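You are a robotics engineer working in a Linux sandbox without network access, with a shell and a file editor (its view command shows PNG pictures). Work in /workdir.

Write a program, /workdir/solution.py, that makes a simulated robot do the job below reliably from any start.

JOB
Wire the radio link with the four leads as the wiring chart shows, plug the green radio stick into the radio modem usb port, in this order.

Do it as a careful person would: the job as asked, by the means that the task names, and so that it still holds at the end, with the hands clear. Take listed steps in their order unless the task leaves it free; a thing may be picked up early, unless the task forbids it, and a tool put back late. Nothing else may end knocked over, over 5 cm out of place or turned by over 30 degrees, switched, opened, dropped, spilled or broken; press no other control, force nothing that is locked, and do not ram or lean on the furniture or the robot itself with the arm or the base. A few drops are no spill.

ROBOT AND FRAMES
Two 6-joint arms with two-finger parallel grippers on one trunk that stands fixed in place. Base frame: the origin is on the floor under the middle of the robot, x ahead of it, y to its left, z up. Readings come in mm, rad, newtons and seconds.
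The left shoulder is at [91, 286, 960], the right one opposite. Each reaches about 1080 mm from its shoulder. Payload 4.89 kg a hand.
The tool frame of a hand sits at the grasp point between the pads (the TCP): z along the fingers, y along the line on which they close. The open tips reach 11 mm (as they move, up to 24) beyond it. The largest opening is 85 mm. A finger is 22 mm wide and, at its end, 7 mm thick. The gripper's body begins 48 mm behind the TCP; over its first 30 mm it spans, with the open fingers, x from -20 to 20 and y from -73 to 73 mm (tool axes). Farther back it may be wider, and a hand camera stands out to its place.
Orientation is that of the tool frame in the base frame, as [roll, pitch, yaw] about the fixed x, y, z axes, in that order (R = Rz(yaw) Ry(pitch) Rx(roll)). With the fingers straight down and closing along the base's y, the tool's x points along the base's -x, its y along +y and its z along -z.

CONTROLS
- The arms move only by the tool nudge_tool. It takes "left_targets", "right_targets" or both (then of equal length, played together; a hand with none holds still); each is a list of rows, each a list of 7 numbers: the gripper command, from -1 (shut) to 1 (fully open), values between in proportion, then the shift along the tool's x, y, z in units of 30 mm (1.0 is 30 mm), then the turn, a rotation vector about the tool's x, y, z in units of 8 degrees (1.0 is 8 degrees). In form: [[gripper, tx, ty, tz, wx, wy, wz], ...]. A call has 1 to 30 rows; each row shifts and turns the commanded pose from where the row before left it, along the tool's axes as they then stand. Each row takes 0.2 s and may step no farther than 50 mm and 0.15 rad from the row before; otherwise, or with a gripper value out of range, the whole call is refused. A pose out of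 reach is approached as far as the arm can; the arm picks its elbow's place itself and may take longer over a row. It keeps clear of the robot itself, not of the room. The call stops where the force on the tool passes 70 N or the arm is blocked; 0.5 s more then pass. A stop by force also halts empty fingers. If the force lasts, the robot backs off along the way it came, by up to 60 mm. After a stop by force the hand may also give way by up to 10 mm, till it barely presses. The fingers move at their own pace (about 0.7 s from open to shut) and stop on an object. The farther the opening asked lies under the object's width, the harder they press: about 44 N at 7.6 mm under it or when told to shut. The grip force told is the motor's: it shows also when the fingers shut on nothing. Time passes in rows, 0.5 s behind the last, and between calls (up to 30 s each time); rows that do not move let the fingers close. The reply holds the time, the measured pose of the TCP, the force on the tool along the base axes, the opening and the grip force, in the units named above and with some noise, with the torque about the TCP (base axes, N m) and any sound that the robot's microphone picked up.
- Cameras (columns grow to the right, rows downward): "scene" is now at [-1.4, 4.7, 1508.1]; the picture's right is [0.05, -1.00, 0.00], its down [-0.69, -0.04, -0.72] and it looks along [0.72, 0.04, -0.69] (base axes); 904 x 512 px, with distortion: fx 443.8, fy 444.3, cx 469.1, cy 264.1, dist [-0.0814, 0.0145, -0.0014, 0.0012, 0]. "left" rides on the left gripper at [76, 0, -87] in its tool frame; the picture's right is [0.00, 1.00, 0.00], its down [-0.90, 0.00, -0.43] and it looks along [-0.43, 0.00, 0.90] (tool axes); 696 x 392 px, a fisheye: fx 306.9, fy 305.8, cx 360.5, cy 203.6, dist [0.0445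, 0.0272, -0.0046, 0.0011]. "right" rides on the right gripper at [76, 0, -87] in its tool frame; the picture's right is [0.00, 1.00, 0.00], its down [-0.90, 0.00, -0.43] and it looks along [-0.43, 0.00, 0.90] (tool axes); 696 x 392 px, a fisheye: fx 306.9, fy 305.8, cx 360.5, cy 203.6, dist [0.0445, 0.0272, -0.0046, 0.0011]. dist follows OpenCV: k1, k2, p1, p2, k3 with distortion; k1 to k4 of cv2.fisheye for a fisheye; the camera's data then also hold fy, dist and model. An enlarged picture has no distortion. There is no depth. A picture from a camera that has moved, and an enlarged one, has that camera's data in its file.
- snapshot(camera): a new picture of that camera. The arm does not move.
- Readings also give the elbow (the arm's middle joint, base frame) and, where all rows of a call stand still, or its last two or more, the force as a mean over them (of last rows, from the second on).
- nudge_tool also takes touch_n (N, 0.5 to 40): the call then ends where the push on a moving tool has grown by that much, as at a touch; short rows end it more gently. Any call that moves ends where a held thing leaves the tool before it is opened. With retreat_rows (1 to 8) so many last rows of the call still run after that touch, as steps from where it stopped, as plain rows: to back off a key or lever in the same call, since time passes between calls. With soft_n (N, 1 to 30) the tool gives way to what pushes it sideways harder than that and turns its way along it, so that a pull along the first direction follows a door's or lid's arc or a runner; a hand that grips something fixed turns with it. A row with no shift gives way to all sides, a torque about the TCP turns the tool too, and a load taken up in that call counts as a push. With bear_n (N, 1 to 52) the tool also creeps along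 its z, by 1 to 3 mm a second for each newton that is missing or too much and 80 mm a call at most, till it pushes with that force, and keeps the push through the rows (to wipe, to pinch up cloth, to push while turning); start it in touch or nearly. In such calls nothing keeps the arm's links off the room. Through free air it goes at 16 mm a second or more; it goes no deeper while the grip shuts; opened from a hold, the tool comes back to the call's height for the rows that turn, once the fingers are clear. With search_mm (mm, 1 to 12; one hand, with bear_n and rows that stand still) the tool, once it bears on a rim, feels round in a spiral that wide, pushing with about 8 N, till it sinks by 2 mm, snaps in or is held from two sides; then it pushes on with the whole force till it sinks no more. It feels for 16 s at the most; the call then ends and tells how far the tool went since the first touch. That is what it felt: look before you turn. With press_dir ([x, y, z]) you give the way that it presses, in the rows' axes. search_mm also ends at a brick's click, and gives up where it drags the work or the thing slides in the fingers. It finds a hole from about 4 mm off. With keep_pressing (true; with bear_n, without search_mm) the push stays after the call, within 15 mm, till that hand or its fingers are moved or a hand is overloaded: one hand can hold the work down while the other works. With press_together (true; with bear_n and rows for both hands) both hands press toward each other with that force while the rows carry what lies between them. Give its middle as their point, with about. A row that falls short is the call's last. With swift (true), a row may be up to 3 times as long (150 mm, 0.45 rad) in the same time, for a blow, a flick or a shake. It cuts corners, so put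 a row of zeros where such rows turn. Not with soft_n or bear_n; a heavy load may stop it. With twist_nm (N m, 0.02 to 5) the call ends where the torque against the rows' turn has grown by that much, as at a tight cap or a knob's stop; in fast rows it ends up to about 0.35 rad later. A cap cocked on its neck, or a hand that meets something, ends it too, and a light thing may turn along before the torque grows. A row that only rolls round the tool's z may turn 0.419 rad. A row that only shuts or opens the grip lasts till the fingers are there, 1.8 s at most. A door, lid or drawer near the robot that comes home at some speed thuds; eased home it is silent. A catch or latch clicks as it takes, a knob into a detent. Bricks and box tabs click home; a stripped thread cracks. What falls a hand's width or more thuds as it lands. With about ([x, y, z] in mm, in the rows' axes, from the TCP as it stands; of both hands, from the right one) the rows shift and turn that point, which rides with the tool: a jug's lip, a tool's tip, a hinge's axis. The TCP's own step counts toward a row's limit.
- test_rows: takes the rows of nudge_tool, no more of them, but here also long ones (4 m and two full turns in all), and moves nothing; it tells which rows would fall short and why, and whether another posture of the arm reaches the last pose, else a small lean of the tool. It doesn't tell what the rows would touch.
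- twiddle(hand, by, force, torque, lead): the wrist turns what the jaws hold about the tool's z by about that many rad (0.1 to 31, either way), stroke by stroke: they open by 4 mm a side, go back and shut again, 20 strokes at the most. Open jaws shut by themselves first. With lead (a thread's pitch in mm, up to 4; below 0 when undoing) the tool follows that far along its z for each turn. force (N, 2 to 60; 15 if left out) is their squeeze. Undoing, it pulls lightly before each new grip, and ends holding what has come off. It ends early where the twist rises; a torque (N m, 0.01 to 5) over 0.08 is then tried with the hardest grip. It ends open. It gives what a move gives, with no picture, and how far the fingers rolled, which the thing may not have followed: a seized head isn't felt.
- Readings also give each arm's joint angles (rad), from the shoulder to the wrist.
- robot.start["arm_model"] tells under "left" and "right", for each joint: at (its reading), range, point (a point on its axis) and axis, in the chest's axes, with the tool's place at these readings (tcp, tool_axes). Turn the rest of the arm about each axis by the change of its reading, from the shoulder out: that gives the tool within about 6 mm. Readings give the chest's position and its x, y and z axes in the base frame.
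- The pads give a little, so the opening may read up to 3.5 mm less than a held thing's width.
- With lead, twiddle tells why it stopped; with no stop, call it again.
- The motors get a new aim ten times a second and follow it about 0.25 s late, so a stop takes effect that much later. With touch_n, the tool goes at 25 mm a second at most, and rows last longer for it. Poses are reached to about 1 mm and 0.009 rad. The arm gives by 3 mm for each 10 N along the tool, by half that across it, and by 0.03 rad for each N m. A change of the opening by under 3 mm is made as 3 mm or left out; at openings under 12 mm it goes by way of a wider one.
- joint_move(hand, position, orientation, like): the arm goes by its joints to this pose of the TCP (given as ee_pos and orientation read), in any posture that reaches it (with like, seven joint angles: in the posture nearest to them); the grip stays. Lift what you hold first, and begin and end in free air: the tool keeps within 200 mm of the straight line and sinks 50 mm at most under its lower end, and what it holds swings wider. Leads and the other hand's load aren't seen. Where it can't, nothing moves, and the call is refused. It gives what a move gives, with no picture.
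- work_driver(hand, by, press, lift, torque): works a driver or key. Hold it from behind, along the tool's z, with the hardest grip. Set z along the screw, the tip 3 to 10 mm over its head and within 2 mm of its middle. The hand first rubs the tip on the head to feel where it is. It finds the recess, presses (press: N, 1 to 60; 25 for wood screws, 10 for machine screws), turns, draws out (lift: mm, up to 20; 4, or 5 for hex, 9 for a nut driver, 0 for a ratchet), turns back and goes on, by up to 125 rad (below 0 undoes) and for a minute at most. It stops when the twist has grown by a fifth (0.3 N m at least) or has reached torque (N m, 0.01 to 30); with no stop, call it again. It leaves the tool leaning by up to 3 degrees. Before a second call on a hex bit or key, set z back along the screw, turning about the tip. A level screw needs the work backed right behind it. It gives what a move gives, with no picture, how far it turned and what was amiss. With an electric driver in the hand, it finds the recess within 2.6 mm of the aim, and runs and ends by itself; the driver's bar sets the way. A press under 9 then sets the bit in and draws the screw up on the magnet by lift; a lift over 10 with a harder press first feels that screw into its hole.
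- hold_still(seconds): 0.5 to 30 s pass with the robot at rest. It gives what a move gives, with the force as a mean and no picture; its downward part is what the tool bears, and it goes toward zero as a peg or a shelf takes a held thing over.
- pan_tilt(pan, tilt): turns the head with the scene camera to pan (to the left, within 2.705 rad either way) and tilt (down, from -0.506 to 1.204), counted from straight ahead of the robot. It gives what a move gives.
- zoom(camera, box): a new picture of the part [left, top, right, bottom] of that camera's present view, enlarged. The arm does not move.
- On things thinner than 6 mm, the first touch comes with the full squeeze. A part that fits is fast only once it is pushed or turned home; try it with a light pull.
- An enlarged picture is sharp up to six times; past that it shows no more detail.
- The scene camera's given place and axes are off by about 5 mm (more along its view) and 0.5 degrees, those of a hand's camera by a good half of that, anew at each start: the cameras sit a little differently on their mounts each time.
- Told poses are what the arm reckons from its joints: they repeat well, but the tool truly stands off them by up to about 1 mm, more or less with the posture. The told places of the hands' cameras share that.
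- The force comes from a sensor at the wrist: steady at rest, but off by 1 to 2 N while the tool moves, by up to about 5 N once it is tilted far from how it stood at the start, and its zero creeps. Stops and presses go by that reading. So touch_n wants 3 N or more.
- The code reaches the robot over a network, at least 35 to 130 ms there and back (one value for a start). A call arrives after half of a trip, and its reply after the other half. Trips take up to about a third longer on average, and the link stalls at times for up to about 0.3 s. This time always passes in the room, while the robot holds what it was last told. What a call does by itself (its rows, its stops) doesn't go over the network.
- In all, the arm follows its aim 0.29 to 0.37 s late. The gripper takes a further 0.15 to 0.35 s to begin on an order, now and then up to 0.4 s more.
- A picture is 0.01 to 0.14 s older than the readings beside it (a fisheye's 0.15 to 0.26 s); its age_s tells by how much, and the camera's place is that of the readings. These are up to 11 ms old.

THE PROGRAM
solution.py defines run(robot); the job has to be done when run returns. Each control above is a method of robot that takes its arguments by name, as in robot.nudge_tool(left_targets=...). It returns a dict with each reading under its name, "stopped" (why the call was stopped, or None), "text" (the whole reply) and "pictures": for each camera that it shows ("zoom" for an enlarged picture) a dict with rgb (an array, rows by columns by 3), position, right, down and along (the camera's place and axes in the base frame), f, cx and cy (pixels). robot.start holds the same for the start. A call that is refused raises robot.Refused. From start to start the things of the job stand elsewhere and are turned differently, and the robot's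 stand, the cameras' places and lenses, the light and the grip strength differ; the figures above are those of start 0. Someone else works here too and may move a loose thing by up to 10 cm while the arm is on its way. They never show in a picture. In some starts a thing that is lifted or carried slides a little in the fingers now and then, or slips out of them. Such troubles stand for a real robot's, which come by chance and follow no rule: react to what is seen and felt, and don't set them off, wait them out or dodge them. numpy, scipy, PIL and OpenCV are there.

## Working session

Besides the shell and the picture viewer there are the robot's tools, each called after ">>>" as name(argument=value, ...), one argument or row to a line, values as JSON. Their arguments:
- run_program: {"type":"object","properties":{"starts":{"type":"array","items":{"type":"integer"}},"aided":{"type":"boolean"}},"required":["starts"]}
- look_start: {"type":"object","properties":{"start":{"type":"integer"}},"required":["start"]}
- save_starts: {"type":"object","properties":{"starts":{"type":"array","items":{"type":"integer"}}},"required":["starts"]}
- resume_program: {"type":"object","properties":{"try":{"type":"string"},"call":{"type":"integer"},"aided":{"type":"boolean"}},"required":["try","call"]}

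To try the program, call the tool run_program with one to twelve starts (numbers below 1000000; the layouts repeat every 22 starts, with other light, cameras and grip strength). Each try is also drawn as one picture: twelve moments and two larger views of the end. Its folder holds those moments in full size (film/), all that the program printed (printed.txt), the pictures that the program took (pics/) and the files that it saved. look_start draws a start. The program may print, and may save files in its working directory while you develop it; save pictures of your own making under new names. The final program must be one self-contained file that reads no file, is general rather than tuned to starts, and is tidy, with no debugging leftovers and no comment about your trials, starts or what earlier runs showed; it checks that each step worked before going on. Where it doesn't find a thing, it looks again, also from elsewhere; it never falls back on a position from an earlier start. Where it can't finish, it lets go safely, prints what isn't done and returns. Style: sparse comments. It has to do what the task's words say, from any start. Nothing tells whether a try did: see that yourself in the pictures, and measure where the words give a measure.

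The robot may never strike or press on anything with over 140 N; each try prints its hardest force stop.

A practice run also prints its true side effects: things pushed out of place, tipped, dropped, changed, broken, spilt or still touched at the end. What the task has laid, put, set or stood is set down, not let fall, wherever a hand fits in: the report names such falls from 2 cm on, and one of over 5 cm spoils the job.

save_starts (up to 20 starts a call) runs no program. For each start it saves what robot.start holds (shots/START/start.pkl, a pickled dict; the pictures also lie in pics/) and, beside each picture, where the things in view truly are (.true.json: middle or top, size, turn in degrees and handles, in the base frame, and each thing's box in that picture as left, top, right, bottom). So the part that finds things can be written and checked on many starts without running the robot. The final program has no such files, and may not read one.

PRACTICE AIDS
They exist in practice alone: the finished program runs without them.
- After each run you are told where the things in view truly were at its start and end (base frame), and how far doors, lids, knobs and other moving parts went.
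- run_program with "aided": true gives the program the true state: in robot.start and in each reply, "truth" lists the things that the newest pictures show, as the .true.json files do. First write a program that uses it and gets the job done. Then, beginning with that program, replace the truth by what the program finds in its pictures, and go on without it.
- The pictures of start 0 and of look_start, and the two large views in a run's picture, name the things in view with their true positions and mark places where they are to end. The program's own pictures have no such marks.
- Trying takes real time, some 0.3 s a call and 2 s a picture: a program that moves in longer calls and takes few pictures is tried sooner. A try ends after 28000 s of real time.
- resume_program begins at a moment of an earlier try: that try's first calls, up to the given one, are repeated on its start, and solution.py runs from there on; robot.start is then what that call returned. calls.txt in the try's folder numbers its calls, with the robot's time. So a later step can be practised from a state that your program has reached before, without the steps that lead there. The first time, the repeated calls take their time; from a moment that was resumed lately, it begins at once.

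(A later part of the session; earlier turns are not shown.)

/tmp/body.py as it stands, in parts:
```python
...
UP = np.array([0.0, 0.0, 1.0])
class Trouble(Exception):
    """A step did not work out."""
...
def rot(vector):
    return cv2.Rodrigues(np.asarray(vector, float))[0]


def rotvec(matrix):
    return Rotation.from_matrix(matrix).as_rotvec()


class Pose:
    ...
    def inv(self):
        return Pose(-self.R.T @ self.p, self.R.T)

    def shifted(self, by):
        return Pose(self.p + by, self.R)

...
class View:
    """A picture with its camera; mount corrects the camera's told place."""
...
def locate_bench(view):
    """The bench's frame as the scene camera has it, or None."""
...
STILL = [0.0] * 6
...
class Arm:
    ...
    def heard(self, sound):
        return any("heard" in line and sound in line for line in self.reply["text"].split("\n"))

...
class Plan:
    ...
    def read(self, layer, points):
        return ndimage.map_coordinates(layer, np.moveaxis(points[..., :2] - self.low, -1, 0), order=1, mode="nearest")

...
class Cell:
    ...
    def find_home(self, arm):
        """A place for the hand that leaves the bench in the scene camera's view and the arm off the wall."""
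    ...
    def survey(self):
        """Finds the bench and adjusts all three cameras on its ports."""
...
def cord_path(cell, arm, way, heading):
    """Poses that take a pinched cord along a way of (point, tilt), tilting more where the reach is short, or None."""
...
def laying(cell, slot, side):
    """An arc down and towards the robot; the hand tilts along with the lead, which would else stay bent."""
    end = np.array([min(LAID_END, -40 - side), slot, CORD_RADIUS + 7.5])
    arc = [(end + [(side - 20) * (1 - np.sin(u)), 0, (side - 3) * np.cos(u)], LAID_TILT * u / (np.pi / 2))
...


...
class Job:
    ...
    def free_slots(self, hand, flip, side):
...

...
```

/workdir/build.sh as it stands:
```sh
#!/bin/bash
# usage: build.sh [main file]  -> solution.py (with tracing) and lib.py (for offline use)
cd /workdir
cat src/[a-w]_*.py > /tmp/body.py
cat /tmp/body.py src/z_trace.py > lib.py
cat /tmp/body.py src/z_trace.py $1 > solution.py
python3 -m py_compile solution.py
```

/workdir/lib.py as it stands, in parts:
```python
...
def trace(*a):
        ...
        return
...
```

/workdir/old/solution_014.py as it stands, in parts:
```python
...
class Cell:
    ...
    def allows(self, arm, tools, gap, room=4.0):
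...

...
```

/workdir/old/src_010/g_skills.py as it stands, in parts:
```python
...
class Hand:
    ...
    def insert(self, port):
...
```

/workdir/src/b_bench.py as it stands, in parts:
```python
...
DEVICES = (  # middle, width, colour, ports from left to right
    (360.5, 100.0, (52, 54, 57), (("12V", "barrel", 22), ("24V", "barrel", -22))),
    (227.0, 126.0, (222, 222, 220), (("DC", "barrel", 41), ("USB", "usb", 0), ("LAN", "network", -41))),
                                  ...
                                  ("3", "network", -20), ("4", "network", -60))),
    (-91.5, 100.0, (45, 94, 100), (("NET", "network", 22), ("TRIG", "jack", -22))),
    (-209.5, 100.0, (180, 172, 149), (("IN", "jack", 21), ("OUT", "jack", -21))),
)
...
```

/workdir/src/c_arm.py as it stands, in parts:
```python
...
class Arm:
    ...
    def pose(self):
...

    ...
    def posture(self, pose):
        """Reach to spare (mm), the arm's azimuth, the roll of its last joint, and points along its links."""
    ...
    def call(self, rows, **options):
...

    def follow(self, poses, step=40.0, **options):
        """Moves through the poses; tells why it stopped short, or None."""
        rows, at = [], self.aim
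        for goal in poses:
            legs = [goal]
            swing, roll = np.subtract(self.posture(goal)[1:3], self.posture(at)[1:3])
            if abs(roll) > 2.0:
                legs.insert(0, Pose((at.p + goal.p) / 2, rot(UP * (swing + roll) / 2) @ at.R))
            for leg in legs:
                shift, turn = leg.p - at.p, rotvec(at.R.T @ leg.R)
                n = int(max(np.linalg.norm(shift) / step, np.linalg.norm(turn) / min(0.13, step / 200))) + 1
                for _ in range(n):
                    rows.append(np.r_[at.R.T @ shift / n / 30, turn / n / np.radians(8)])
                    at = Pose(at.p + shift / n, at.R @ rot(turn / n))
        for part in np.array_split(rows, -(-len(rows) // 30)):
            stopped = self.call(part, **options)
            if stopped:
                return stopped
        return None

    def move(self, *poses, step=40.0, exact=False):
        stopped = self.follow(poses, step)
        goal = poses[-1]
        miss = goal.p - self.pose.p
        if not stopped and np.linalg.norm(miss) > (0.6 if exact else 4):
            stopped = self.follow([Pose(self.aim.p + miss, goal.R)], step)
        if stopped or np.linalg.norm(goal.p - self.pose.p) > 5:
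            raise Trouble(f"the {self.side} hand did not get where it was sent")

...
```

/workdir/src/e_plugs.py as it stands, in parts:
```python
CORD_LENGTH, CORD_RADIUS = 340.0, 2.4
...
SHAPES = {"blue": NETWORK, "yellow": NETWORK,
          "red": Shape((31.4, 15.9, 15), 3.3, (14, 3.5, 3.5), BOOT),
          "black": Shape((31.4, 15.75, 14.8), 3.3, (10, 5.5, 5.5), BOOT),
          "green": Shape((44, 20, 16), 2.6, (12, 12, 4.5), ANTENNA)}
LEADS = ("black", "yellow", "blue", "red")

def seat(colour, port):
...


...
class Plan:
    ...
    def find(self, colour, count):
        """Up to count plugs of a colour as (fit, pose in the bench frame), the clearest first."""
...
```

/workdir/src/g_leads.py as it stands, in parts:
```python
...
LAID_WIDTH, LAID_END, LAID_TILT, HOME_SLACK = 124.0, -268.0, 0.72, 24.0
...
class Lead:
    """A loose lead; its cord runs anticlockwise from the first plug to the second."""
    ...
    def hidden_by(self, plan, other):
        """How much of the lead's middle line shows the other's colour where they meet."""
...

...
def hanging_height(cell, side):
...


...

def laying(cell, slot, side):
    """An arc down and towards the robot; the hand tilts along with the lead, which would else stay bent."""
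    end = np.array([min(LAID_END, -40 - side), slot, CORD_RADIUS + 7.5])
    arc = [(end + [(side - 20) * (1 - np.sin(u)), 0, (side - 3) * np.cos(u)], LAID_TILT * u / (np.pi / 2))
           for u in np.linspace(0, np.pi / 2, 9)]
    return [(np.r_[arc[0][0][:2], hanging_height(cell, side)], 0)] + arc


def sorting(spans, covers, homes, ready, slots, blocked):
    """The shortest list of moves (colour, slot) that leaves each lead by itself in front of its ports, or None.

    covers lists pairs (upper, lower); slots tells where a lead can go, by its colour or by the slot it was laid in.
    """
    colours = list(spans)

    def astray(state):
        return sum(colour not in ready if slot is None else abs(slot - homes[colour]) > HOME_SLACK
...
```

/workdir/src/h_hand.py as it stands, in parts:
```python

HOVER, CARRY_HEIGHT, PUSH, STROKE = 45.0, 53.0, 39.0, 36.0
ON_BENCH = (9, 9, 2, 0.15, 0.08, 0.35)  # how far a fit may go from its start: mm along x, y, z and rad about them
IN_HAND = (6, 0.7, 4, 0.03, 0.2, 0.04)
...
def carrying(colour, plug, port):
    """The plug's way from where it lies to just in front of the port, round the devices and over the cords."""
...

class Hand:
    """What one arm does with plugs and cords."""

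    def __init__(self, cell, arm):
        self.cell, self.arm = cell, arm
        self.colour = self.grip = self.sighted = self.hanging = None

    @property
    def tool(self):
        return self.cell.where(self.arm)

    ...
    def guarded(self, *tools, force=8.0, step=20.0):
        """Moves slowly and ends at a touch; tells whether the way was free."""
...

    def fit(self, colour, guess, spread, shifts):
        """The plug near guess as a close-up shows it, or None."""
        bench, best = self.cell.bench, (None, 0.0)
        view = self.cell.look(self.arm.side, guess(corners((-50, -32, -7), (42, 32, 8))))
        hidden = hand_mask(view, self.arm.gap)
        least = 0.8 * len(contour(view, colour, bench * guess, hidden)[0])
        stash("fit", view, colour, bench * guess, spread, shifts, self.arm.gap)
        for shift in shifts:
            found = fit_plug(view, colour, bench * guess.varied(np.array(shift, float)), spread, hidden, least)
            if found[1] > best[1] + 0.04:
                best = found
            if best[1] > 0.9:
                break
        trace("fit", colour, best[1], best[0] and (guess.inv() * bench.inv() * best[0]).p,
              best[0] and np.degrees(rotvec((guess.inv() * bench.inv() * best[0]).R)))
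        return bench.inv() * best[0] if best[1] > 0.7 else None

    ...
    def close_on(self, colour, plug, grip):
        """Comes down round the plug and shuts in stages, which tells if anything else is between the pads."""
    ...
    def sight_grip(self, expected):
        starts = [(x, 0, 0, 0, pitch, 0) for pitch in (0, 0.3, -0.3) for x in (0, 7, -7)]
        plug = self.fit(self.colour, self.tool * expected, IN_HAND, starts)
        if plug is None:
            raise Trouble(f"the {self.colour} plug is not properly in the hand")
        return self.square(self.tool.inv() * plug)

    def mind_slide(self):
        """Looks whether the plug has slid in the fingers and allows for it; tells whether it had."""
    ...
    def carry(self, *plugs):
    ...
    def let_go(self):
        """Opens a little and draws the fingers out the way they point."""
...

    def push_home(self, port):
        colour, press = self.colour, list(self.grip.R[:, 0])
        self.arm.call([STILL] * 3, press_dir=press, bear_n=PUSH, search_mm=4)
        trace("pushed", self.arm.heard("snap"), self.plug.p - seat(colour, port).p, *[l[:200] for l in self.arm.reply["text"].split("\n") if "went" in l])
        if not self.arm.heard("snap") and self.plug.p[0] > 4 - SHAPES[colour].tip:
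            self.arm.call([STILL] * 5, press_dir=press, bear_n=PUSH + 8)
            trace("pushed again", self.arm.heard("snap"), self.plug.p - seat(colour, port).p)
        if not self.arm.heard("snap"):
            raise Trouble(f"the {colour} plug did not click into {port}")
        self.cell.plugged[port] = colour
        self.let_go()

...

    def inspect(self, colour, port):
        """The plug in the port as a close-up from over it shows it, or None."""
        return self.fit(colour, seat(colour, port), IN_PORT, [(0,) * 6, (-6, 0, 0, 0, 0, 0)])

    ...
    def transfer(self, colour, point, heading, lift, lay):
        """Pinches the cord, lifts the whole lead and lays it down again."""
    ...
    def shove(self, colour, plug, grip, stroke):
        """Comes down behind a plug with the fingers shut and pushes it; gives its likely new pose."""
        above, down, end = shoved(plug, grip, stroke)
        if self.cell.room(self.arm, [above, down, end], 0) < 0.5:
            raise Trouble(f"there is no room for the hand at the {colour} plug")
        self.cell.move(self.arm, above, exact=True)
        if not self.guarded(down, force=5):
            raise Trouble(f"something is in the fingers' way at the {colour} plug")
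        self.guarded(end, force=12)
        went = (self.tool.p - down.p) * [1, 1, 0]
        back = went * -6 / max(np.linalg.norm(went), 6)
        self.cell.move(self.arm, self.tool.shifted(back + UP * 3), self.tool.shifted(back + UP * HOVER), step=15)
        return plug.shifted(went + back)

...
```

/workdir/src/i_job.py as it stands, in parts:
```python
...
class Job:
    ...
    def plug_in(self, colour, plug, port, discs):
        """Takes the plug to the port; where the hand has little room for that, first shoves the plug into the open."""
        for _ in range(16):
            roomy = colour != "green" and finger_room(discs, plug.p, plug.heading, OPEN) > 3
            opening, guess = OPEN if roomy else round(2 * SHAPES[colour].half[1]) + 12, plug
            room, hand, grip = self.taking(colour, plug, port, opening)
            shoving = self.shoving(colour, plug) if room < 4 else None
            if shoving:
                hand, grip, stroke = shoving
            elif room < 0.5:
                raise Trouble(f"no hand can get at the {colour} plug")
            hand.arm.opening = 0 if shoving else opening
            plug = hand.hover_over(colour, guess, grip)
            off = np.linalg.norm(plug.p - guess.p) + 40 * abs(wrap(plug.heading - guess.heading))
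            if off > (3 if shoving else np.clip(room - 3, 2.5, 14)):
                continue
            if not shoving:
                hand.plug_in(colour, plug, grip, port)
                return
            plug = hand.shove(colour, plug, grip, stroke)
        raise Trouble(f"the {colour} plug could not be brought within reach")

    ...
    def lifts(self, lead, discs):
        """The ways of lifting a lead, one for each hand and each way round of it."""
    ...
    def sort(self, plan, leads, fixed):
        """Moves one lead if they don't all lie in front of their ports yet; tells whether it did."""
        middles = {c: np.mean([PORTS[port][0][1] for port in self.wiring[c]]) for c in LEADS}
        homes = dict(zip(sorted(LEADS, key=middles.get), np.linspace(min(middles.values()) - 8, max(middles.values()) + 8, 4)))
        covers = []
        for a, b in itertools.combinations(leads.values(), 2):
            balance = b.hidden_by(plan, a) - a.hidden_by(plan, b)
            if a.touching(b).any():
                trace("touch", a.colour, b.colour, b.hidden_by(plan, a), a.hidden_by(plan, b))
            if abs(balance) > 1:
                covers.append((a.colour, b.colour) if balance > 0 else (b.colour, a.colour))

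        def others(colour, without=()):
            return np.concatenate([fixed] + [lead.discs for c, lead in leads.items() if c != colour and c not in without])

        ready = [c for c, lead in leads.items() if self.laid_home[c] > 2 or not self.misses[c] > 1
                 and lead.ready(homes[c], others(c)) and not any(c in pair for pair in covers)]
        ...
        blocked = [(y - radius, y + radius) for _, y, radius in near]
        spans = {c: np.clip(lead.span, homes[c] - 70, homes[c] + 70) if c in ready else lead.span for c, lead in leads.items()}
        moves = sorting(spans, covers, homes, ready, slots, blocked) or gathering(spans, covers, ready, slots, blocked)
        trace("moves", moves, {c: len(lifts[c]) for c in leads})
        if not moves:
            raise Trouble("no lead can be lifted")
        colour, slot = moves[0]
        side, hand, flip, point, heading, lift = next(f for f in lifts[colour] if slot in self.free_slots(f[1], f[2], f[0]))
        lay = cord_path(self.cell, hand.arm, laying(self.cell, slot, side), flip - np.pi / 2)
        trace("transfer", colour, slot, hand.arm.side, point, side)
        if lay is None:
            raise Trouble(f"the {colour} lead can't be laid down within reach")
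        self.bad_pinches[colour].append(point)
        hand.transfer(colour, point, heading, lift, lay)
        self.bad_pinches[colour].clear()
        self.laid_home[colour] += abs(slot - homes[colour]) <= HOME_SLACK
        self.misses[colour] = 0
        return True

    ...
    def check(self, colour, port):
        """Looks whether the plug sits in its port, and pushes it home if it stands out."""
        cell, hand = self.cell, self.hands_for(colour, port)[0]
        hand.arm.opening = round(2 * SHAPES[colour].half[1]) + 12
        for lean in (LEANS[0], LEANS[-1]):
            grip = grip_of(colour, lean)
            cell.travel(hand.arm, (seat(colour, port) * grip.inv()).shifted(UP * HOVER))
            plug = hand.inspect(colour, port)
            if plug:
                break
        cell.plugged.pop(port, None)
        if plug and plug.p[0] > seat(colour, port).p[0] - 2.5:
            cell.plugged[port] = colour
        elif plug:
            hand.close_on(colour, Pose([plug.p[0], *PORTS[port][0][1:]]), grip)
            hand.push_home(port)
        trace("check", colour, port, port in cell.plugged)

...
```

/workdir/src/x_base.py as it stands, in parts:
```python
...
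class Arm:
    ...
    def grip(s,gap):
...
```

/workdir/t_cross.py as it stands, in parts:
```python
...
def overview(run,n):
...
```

```bash
cd /workdir; python3 - <<'E'
p='src/c_arm.py'; s=open(p).read()
a=s.index('    def follow('); b=s.index('    def move(')
s=s[:a]+'''    def rows(self, poses, step):
        """Rows that lead through the poses, turning the way round that the last joint allows."""
        rows, at = [], self.aim
        for goal in poses:
            legs = [goal]
            swing, roll = np.subtract(self.posture(goal)[1:3], self.posture(at)[1:3])
            if abs(roll) > 2.0:
                legs.insert(0, Pose((at.p + goal.p) / 2, rot(UP * (swing + roll) / 2) @ at.R))
            for leg in legs:
                shift, turn = leg.p - at.p, rotvec(at.R.T @ leg.R)
                n = int(max(np.linalg.norm(shift) / step, np.linalg.norm(turn) / min(0.13, step / 200))) + 1 if step else 1
                for _ in range(n):
                    rows.append(np.r_[at.R.T @ shift / n / 30, turn / n / np.radians(8)])
                    at = Pose(at.p + shift / n, at.R @ rot(turn / n))
        return rows

    def can_follow(self, poses):
        rows = [[0.0, *map(float, row)] for row in self.rows(poses, None)]
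        text = self.robot.test_rows(**{self.side + "_targets": rows})["text"]
        trace("test", self.side, text[:200])
        return "fall short" not in text

    def follow(self, poses, step=40.0, **options):
        """Moves through the poses; tells why it stopped short, or None."""
        rows = self.rows(poses, step)
        for part in np.array_split(rows, -(-len(rows) // 30)):
            stopped = self.call(part, **options)
            if stopped:
                return stopped
        return None

'''+s[b:]
open(p,'w').write(s)
E
cat > src/x_slots.py <<'E'

def run(robot):
    job = Job(robot); cell = job.cell
    cell.bench = locate_bench(View(cell.pictures["scene"]))
    cell.bench = cell.bench.shifted(UP * (740 - cell.bench.p[2]))
    cell.homes = {side: cell.find_home(arm) for side, arm in cell.arms.items()}
    for side, arm in cell.arms.items():
        arm.move(cell.homes[side])
        trace("home", side, arm.pose.p, arm.posture(arm.pose)[3])
    for hand in job.hands:
        for flip in (0, np.pi):
            for slot in job.free_slots(hand, flip, 170)[::2]:
                lay = cord_path(cell, hand.arm, laying(cell, slot, 170), flip - np.pi / 2)
                trace("slot", hand.arm.side, flip, slot)
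                if lay: hand.arm.can_follow([cell.bench * t for t in lay])
E
./build.sh src/x_slots.py
```

```text
(no output)
```

>>> run_program(
  starts=[9,5],
)

```text
start 9: the program ran to its end; ended at 11 s after 49 calls; force stops 0; side effects: none; picture: runs/021_start9/film.png
truly, at the start (base frame, mm): blue network lead middle [720.0, 434.0, 743.0]; blue network plug middle [838.0, 446.0, 747.0], turned -110.0 degrees; blue network plug middle [802.0, 348.0, 747.0], turned -110.0 degrees; red trigger lead middle [637.0, 309.0, 743.0]; red trigger plug middle [754.0, 291.0, 747.0], turned -125.0 degrees; red trigger plug middle [695.0, 205.0, 747.0], turned -124.0 degrees; black power lead middle [531.0, 316.0, 745.0]; black power plug middle [640.0, 266.0, 748.0], turned -139.0 degrees; black power plug middle [552.0, 201.0, 747.0], turned -143.0 degrees; yellow network lead middle [384.0, 86.0, 743.0]; yellow network plug middle [489.0, 32.0, 747.0], turned -143.0 degrees; yellow network plug middle [406.0, -30.0, 747.0], turned -143.0 degrees
truly, at the end (base frame, mm): blue network lead middle [720.0, 434.0, 743.0]; blue network plug middle [838.0, 446.0, 747.0], turned -110.0 degrees; blue network plug middle [802.0, 348.0, 747.0], turned -110.0 degrees; red trigger lead middle [637.0, 309.0, 743.0]; red trigger plug middle [754.0, 291.0, 747.0], turned -125.0 degrees; red trigger plug middle [695.0, 205.0, 747.0], turned -124.0 degrees; black power lead middle [531.0, 316.0, 745.0]; black power plug middle [640.0, 266.0, 748.0], turned -139.0 degrees; black power plug middle [552.0, 201.0, 747.0], turned -143.0 degrees; yellow network lead middle [384.0, 86.0, 743.0]; yellow network plug middle [489.0, 32.0, 747.0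], turned -143.0 degrees; yellow network plug middle [406.0, -30.0, 747.0], turned -143.0 degrees

start 5: the program ran to its end; ended at 18 s after 127 calls; force stops 0; side effects: none; picture: runs/021_start5/film.png
truly, at the start (base frame, mm): blue network lead middle [698.0, 372.0, 745.0]; blue network plug middle [794.0, 447.0, 747.0], turned -77.0 degrees; blue network plug middle [810.0, 347.0, 748.0], turned -76.0 degrees; red trigger lead middle [663.0, 266.0, 745.0]; red trigger plug middle [773.0, 275.0, 747.0], turned -115.0 degrees; red trigger plug middle [750.0, 179.0, 747.0], turned -111.0 degrees; black power lead middle [748.0, 66.0, 743.0]; black power plug middle [864.0, 80.0, 747.0], turned -109.0 degrees; black power plug middle [830.0, -18.0, 747.0], turned -109.0 degrees; yellow network lead middle [699.0, -199.0, 743.0]; yellow network plug middle [779.0, -112.0, 747.0], turned -69.0 degrees; yellow network plug middle [817.0, -208.0, 747.0], turned -68.0 degrees; green radio stick middle [1000.0, 526.0, 748.0], turned -73.0 degrees
truly, at the end (base frame, mm): blue network lead middle [698.0, 372.0, 745.0]; blue network plug middle [794.0, 447.0, 747.0], turned -77.0 degrees; blue network plug middle [810.0, 347.0, 748.0], turned -76.0 degrees; red trigger lead middle [663.0, 266.0, 745.0]; red trigger plug middle [773.0, 275.0, 747.0], turned -115.0 degrees; red trigger plug middle [750.0, 179.0, 747.0], turned -111.0 degrees; black power lead middle [748.0, 66.0, 743.0]; black power plug middle [864.0, 80.0, 747.0], turned -109.0 degrees; black power plug middle [830.0, -18.0, 747.0], turned -109.0 degrees; yellow network lead middle [699.0, -199.0, 743.0]; yellow network plug middle [779.0, -112.0, 747.0], turned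 -69.0 degrees; yellow network plug middle [817.0, -208.0, 747.0], turned -68.0 degrees; green radio stick middle [1000.0, 526.0, 748.0], turned -73.0 degrees; radio modem usb port middle [901.0, 277.0, 780.0], turned -90.0 degrees
```

```bash
cd /workdir; for s in 9 5; do echo == $s; grep -E "^(home|bench)" runs/021_start$s/log.txt; grep -E "^(slot|test)" runs/021_start$s/log.txt | awk '/^slot/{k=$2" "$3; if(k!=p){printf "\n%s:",k;p=k}; printf " %s",$4; next} /short/{s=$0; sub(/.*fall short: /,"",s); printf " [%s]",substr(s,1,110)}'; echo; done
```

```text
== 9
bench guess [639.5 66.5 733.7] -44.87 10
home left [446.9 489.1 1129.3] [126.8 304.1 960.0 20.4 242.9 1366.8 -46.4 359.0 1366.8 293.4 554.4 1371.1 280.1 577.6 1371.1 360.2 438.3 1371.1 446.9 488.1 1371.3]
home right [338.3 -142.6 1130.0] [3.8 -298.5 960.0 -108.6 -350.6 1366.5 -52.4 -471.9 1366.5 303.2 -307.1 1371.7 314.5 -331.4 1371.7 247.0 -185.8 1371.7 337.8 -143.8 1372.1]

left 0: 60 80 100 120 140 160 180 200
left 3.14: 60 80 100 120 140 160 180 200 220 240 260 280 300 320 340 360 380 400 420 440 460
right 3.14: -260 [row 9, 10 (row 9: the arm would meet the other arm; short by 17.0 mm and 0.052 rad; no clear posture reaches t] -240 [row 9, 10 (row 9: the arm would meet the other arm; short by 23.0 mm and 0.052 rad; no clear posture reaches t] -220 [row 9, 10 (row 9: the arm would meet the other arm; short by 24.0 mm and 0.07 rad; no clear posture reaches th] -200 [row 9, 10 (row 9: the arm would meet the other arm; short by 24.0 mm and 0.07 rad; no clear posture reaches th] -180 [row 9, 10 (row 9: the arm would meet the other arm; short by 20.0 mm and 0.052 rad; no clear posture reaches t] -160 [row 9, 10 (row 9: the arm would meet the other arm; short by 14.0 mm and 0.035 rad; no clear posture reaches t]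 -140 [row 9, 10 (row 9: the arm would meet the other arm; short by 4.0 mm and 0.017 rad; no clear posture reaches th] -120 [row 10 (row 10: the arm would meet the other arm; short by 26.0 mm and 0.07 rad; no clear posture reaches the ] -100 [row 10 (row 10: the arm would meet the other arm; short by 11.0 mm and 0.035 rad; no clear posture reaches the] -80 -60 -40 -20 0 20 40 60 80
== 5
bench guess [893.3 43.1 736.2] 0.25 11
home left [447.3 488.7 1130.2] [127.3 304.3 959.9 21.6 242.8 1367.0 -45.7 358.7 1367.0 293.2 555.7 1372.4 279.8 578.8 1372.4 360.5 439.8 1372.4 447.0 490.1 1372.2]
home right [447.3 -488.6 1129.4] [127.6 -304.0 959.9 22.5 -242.8 1367.1 -45.1 -358.6 1367.1 293.6 -556.1 1372.0 280.1 -579.3 1372.0 361.1 -440.2 1372.0 447.6 -490.6 1371.5]

left 0: -260 -240 -220 -200 -180 -160 -140 -120 -100 -80 -60 -40 -20 0 20 40 60 80 100 120 140 160 180 200 220 240 260 280 300 320 340 360 380 400 420 440
left 3.14: -260 -240 -220 -200 -180 -160 -140 -120 -100 -80 -60 -40 -20 0 20 40 60 80 100 120 140 160 180 200 220 240 260 280 300 320 340 360 380 400 420 440 460
right 0: -260 -240 -220 -200 -180 -160 -140 -120 -100 -80 -60 -40 -20 0 20 40 60 80 100 120 140 160 180 200 220 240
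right 3.14: -260 -240 -220 -200 -180 -160 -140 -120 -100 -80 -60 -40 -20 0 20 40 60 80 100 120 140 160 180 200 220 240
```

```bash
cd /workdir; python3 - <<'E'
p='src/b_bench.py'; s=open(p).read()
s=s.replace("(360.5, 100.0,","(359.8, 100.0,").replace("(-91.5, 100.0,","(-90.3, 100.0,").replace('''(-209.5, 100.0, (180, 172, 149), (("IN", "jack", 21), ("OUT", "jack", -21))),''','''(-208.3, 98.0, (180, 172, 149), (("IN", "jack", 22), ("OUT", "jack", -22))),''')
open(p,'w').write(s)

p='src/g_leads.py'; s=open(p).read()
a=s.index('def laying('); b=s.index('def sorting(')
s=s[:a]+'''def laying(cell, slot, side, cramped=0):
    """An arc down and towards the robot; the hand tilts along with the lead, which would else stay bent."""
    end = np.array([min(LAID_END + 12 * cramped, -40 - side), slot, CORD_RADIUS + 7.5])
    arc = [(end + [(side - 20) * (1 - np.sin(u)), 0, (side - 3) * np.cos(u)], (LAID_TILT - 0.06 * cramped) * u / (np.pi / 2))
           for u in np.linspace(0, np.pi / 2, 9)]
    return [(np.r_[arc[0][0][:2], hanging_height(cell, side)], 0)] + arc


'''+s[b:]
open(p,'w').write(s)

p='src/h_hand.py'; s=open(p).read()
s=s.replace("HOVER, CARRY_HEIGHT, PUSH, STROKE = 45.0, 53.0, 39.0, 36.0","HOVER, CARRY_HEIGHT, STROKE = 45.0, 53.0, 40.0\nLIGHT_PUSH, FIRM_PUSH = 15.0, 46.0")
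s=s.replace('''    def fit(self, colour, guess, spread, shifts):''','''    def fit(self, colour, guess, spread, shifts=((0,) * 6,), enough=0.7):''')
s=s.replace("return bench.inv() * best[0] if best[1] > 0.7 else None","return bench.inv() * best[0] if best[1] > enough else None")
s=s.replace('''        starts = [(x, 0, 0, 0, pitch, 0) for pitch in (0, 0.3, -0.3) for x in (0, 7, -7)]
        plug = self.fit(self.colour, self.tool * expected, IN_HAND, starts)
''','''        plug = self.fit(self.colour, self.tool * expected, IN_HAND, enough=0.45)
''')
a=s.index('    def push_home('); b=s.index('    def inspect(')
s=s[:a]+'''    def press(self, force, **options):
        """Pushes the held plug along its axis; tells whether it clicked home."""
        self.arm.call([STILL] * 5, press_dir=list(self.grip.R[:, 0]), bear_n=force, **options)
        trace("pushed", force, bool(options), self.arm.heard("snap"), self.plug.p - seat(self.colour, self.port).p)
        return self.arm.heard("snap")

    def entered(self):
        return self.plug.p[0] + SHAPES[self.colour].tip > 4

    def push_home(self, port, feel=False):
        """Pushes the nose into the port, feeling for it if need be, and then home; tells whether it clicked."""
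        self.port = port  # DEBUG
        clicked = not feel and self.press(LIGHT_PUSH)
        if not clicked and not self.entered():
            clicked = self.press(LIGHT_PUSH, search_mm=4)
        if clicked or self.entered() and self.press(FIRM_PUSH):
            self.cell.plugged[port] = self.colour
            self.let_go()
        return port in self.cell.plugged

    def plug_in(self, colour, plug, grip, port):
        self.close_on(colour, plug, grip)
        *way, front = carrying(colour, self.plug, port)
        self.carry(*way)
        for attempt, lower in enumerate((0.0, 0.0, 1.5)):
            for _ in range(3):
                self.mind_slide()
                self.carry(front)
                if not self.mind_slide():
                    break
            self.cell.move(self.arm, front.shifted([4, 0, -lower]) * self.grip.inv(), step=10, exact=True)
            if self.push_home(port, feel=attempt == 1):
                return
            entered = self.entered()
            self.guarded(self.tool.shifted([front.p[0] - 6 - self.plug.p[0], 0, 0]), force=35, step=8)
        raise Trouble(f"the {colour} plug did not click into {port}") if entered else Misfit(f"the {colour} plug does not go into {port}")

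'''+s[b:]
s=s.replace("return plug.shifted(went + back)","return plug.shifted((went + back) / 2)")
s=s.replace('''class Hand:
''','''class Misfit(Trouble):
    """A plug's nose does not go into its port."""


class Hand:
''')
open(p,'w').write(s)

p='src/i_job.py'; s=open(p).read()
s=s.replace("for _ in range(16):","for _ in range(30):")
s=s.replace('''            balance = b.hidden_by(plan, a) - a.hidden_by(plan, b)
''','''            over, under = b.hidden_by(plan, a), a.hidden_by(plan, b)
            # Of two that are hooked together, the one that stays may get turned over, which only keyed plugs mind.
            balance = over - under + 100 * (min(over, under) > 2.5) * ((a.colour in KEYED) - (b.colour in KEYED))
''').replace('''trace("touch", a.colour, b.colour, b.hidden_by(plan, a), a.hidden_by(plan, b))''','''trace("touch", a.colour, b.colour, over, under)''')
s=s.replace('''        lay = cord_path(self.cell, hand.arm, laying(self.cell, slot, side), flip - np.pi / 2)
        trace("transfer", colour, slot, hand.arm.side, point, side)
        if lay is None:
            raise Trouble(f"the {colour} lead can't be laid down within reach")
''','''        for cramped in range(5):
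            lay = cord_path(self.cell, hand.arm, laying(self.cell, slot, side, cramped), flip - np.pi / 2)
            if lay and hand.arm.can_follow([self.cell.bench * tool for tool in lift + lay]):
                break
        else:
            self.free_slots(hand, flip, side).remove(slot)
            self.bad_pinches[colour].append(point)
            raise Trouble(f"the {colour} lead can't be moved within the arm's reach")
        trace("transfer", colour, slot, hand.arm.side, point, side, cramped)
''')
s=s.replace('''            hand.push_home(port)
''','''            if not hand.push_home(port):
                raise Trouble(f"the {colour} plug did not click into {port}")
''')
open(p,'w').write(s)
p='src/e_plugs.py'; s=open(p).read()
s=s.replace('LEADS = ("black", "yellow", "blue", "red")','LEADS, KEYED = ("black", "yellow", "blue", "red"), ("yellow", "blue")')
open(p,'w').write(s)
E
cat > src/x_flip.py <<'E'

def run(robot):
    job = Job(robot); cell = job.cell
    cell.survey()
    def leads():
        plan = cell.overview()
        return {c: Lead(plan, c, job.find(plan, c, 2, [])) for c in LEADS}
    L = leads()
    side, hand, flip, point, heading, lift = job.lifts(L["yellow"], L["black"].discs)[0]
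    lay = cord_path(cell, hand.arm, laying(cell, -190, side), flip + np.pi / 2)
    hand.transfer("yellow", point, heading, lift, lay)
    L = leads()
    try:
        job.plug_in("yellow", max(L["yellow"].plugs, key=lambda p: p.p[1]), "NET", L["black"].discs)
    except Trouble as t:
        print(t); job.let_go()
    cell.overview()
E
./build.sh src/x_flip.py; cat t_ba.py | head -30
```

```text
import os,time,sys; os.environ['OFFLINE']='0'
from lib import *
import pickle,glob
np.set_printoptions(precision=2,suppress=True,linewidth=150)
res={}
def calib(f):
    p,h,data=pickle.load(open(f,'rb')); bench=Pose.level(p,h); mounts={}; S=[]
    for c,pic in data:
        v=View(pic,mounts.get(c,np.zeros(6)))
        names=[n for n in PORTS if np.linalg.norm(bench(PORTS[n][0])-v.pose.p)<(330 if c!='scene' else 1e4)]
        if not names: continue
        px=find_ports(v,bench,24 if c not in mounts else 8,names)
        if len(px)<2: continue
        S.append((c,v,px)); bench,mounts,e=fit_bench(bench,S)
    return bench,mounts,e,S,data
if __name__=='__main__':
  for f in sorted(glob.glob('runs/006*/survey.pkl')):
    bench,mounts,e,S,data=calib(f)
    print(f,bench.p,np.degrees(bench.heading).round(2),'usb',bench(PORTS['USB'][0]),e,[len(s[2]) for s in S])
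    for c in mounts: print('  ',c,mounts[c][:3],mounts[c][3:]*1000)
    for c,v,px in S:
        if c=='scene': continue
        v.pose=v.told.varied(mounts[c])
        for n,uv in px.items():
            P=PORTS[n][0]; J=np.column_stack([v.project(bench(P+d))-v.project(bench(P)) for d in ([0,1,0],[0,0,1])])
            res.setdefault(n,[]).append(np.linalg.solve(J,uv-v.project(bench(P))))
  for n,r in res.items(): print(n,len(r),np.mean(r,0),np.std(r,0))
```

>>> run_program(
  starts=[7],
)

```text
start 7: the program crashed; ended at 82 s after 39 calls; force stops 0; side effects: rl yellow lead is still touched; picture: runs/022_start7/film.png
truly, at the start (base frame, mm): blue network lead middle [719.0, 354.0, 743.0]; blue network plug middle [815.0, 423.0, 747.0], turned -81.0 degrees; blue network plug middle [832.0, 320.0, 747.0], turned -81.0 degrees; red trigger lead middle [716.0, 227.0, 743.0]; red trigger plug middle [831.0, 259.0, 747.0], turned -100.0 degrees; red trigger plug middle [812.0, 156.0, 747.0], turned -100.0 degrees; black power lead middle [701.0, 38.0, 743.0]; black power plug middle [818.0, 47.0, 747.0], turned -112.0 degrees; black power plug middle [779.0, -50.0, 747.0], turned -112.0 degrees; yellow network lead middle [690.0, -214.0, 743.0]; yellow network plug middle [765.0, -122.0, 747.0], turned -65.0 degrees; yellow network plug middle [809.0, -217.0, 747.0], turned -65.0 degrees; green radio stick middle [876.0, 482.0, 748.0], turned -96.0 degrees; yellow cleaning cloth middle [819.0, 708.0, 851.0], its own corners [[948.0, 849.0, 851.0], [688.0, 839.0, 851.0], [695.0, 576.0, 851.0], [954.0, 586.0, 852.0]], 100% lying open
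truly, at the end (base frame, mm): blue network lead middle [719.0, 354.0, 743.0]; blue network plug middle [815.0, 423.0, 747.0], turned -81.0 degrees; blue network plug middle [832.0, 320.0, 747.0], turned -81.0 degrees; red trigger lead middle [716.0, 227.0, 743.0]; red trigger plug middle [831.0, 259.0, 747.0], turned -100.0 degrees; red trigger plug middle [812.0, 156.0, 747.0], turned -100.0 degrees; black power lead middle [701.0, 38.0, 743.0]; black power plug middle [818.0, 47.0, 747.0], turned -112.0 degrees; black power plug middle [779.0, -50.0, 747.0], turned -112.0 degrees; yellow network lead middle [784.0, -172.0, 913.0]; yellow network plug middle [752.0, -135.0, 804.0], turned -50.0 degrees; yellow network plug middle [811.0, -206.0, 807.0], turned -48.0 degrees; green radio stick middle [876.0, 482.0, 748.0], turned -96.0 degrees; radio modem usb port middle [901.0, 227.0, 780.0], turned -90.0 degrees
Traceback (most recent call last):
  File "solution.py", line 1646, in run
    hand.transfer("yellow", point, heading, lift, lay)
    ~~~~~~~~~~~~~^^^^^^^^^^^^^^^^^^^^^^^^^^^^^^^^^^^^^
  File "solution.py", line 1287, in transfer
    cell.move(arm, lay[0], step=25)
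    ~~~~~~~~~^^^^^^^^^^^^^^^^^^^^^^
  File "solution.py", line 768, in move
    arm.move(*(self.bench * tool for tool in tools), **options)
    ~~~~~~~~^^^^^^^^^^^^^^^^^^^^^^^^^^^^^^^^^^^^^^^^^^^^^^^^^^^
  File "solution.py", line 399, in move
    raise Trouble(f"the {self.side} hand did not get where it was sent")
<run_path>.Trouble: the left hand did not get where it was sent
```

```bash
cd /workdir && ls && wc -l src/*.py && cat build.sh
```

```text
__pycache__
benches.pkl
build.sh
cam.py
lg.sh
lib.py
lv.sh
mont.py
old
ov.py
pics
pushes.py
runs
shots
solution.py
src
start0
stash.py
t2.py
t_ant.py
t_ba.py
t_ba2.py
t_close.py
t_cross.py
t_find.py
t_fit.py
t_guess.py
t_hand.py
t_inhand.py
t_lay.py
t_lift.py
t_over.py
t_pinch.py
t_plan.py
t_shape.py
t_stick.py
t_stick2.py
t_stick3.py
t_stick4.py
v
  146 src/a_geom.py
  134 src/b_bench.py
  130 src/c_arm.py
   76 src/d_hand.py
  245 src/e_plugs.py
  159 src/f_cell.py
  161 src/g_leads.py
  265 src/h_hand.py
  270 src/i_job.py
   43 src/x_base.py
   50 src/x_close.py
   17 src/x_flip.py
   15 src/x_hand.py
   43 src/x_hang.py
   34 src/x_rows.py
   49 src/x_script.py
   15 src/x_slots.py
   12 src/x_stick.py
   45 src/x_survey.py
   12 src/x_t.py
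   49 src/z_trace.py
 1970 total
#!/bin/bash
# usage: build.sh [main file]  -> solution.py (with tracing) and lib.py (for offline use)
cd /workdir
cat src/[a-w]_*.py > /tmp/body.py
cat /tmp/body.py src/z_trace.py > lib.py
cat /tmp/body.py src/z_trace.py $1 > solution.py
python3 -m py_compile solution.py
```

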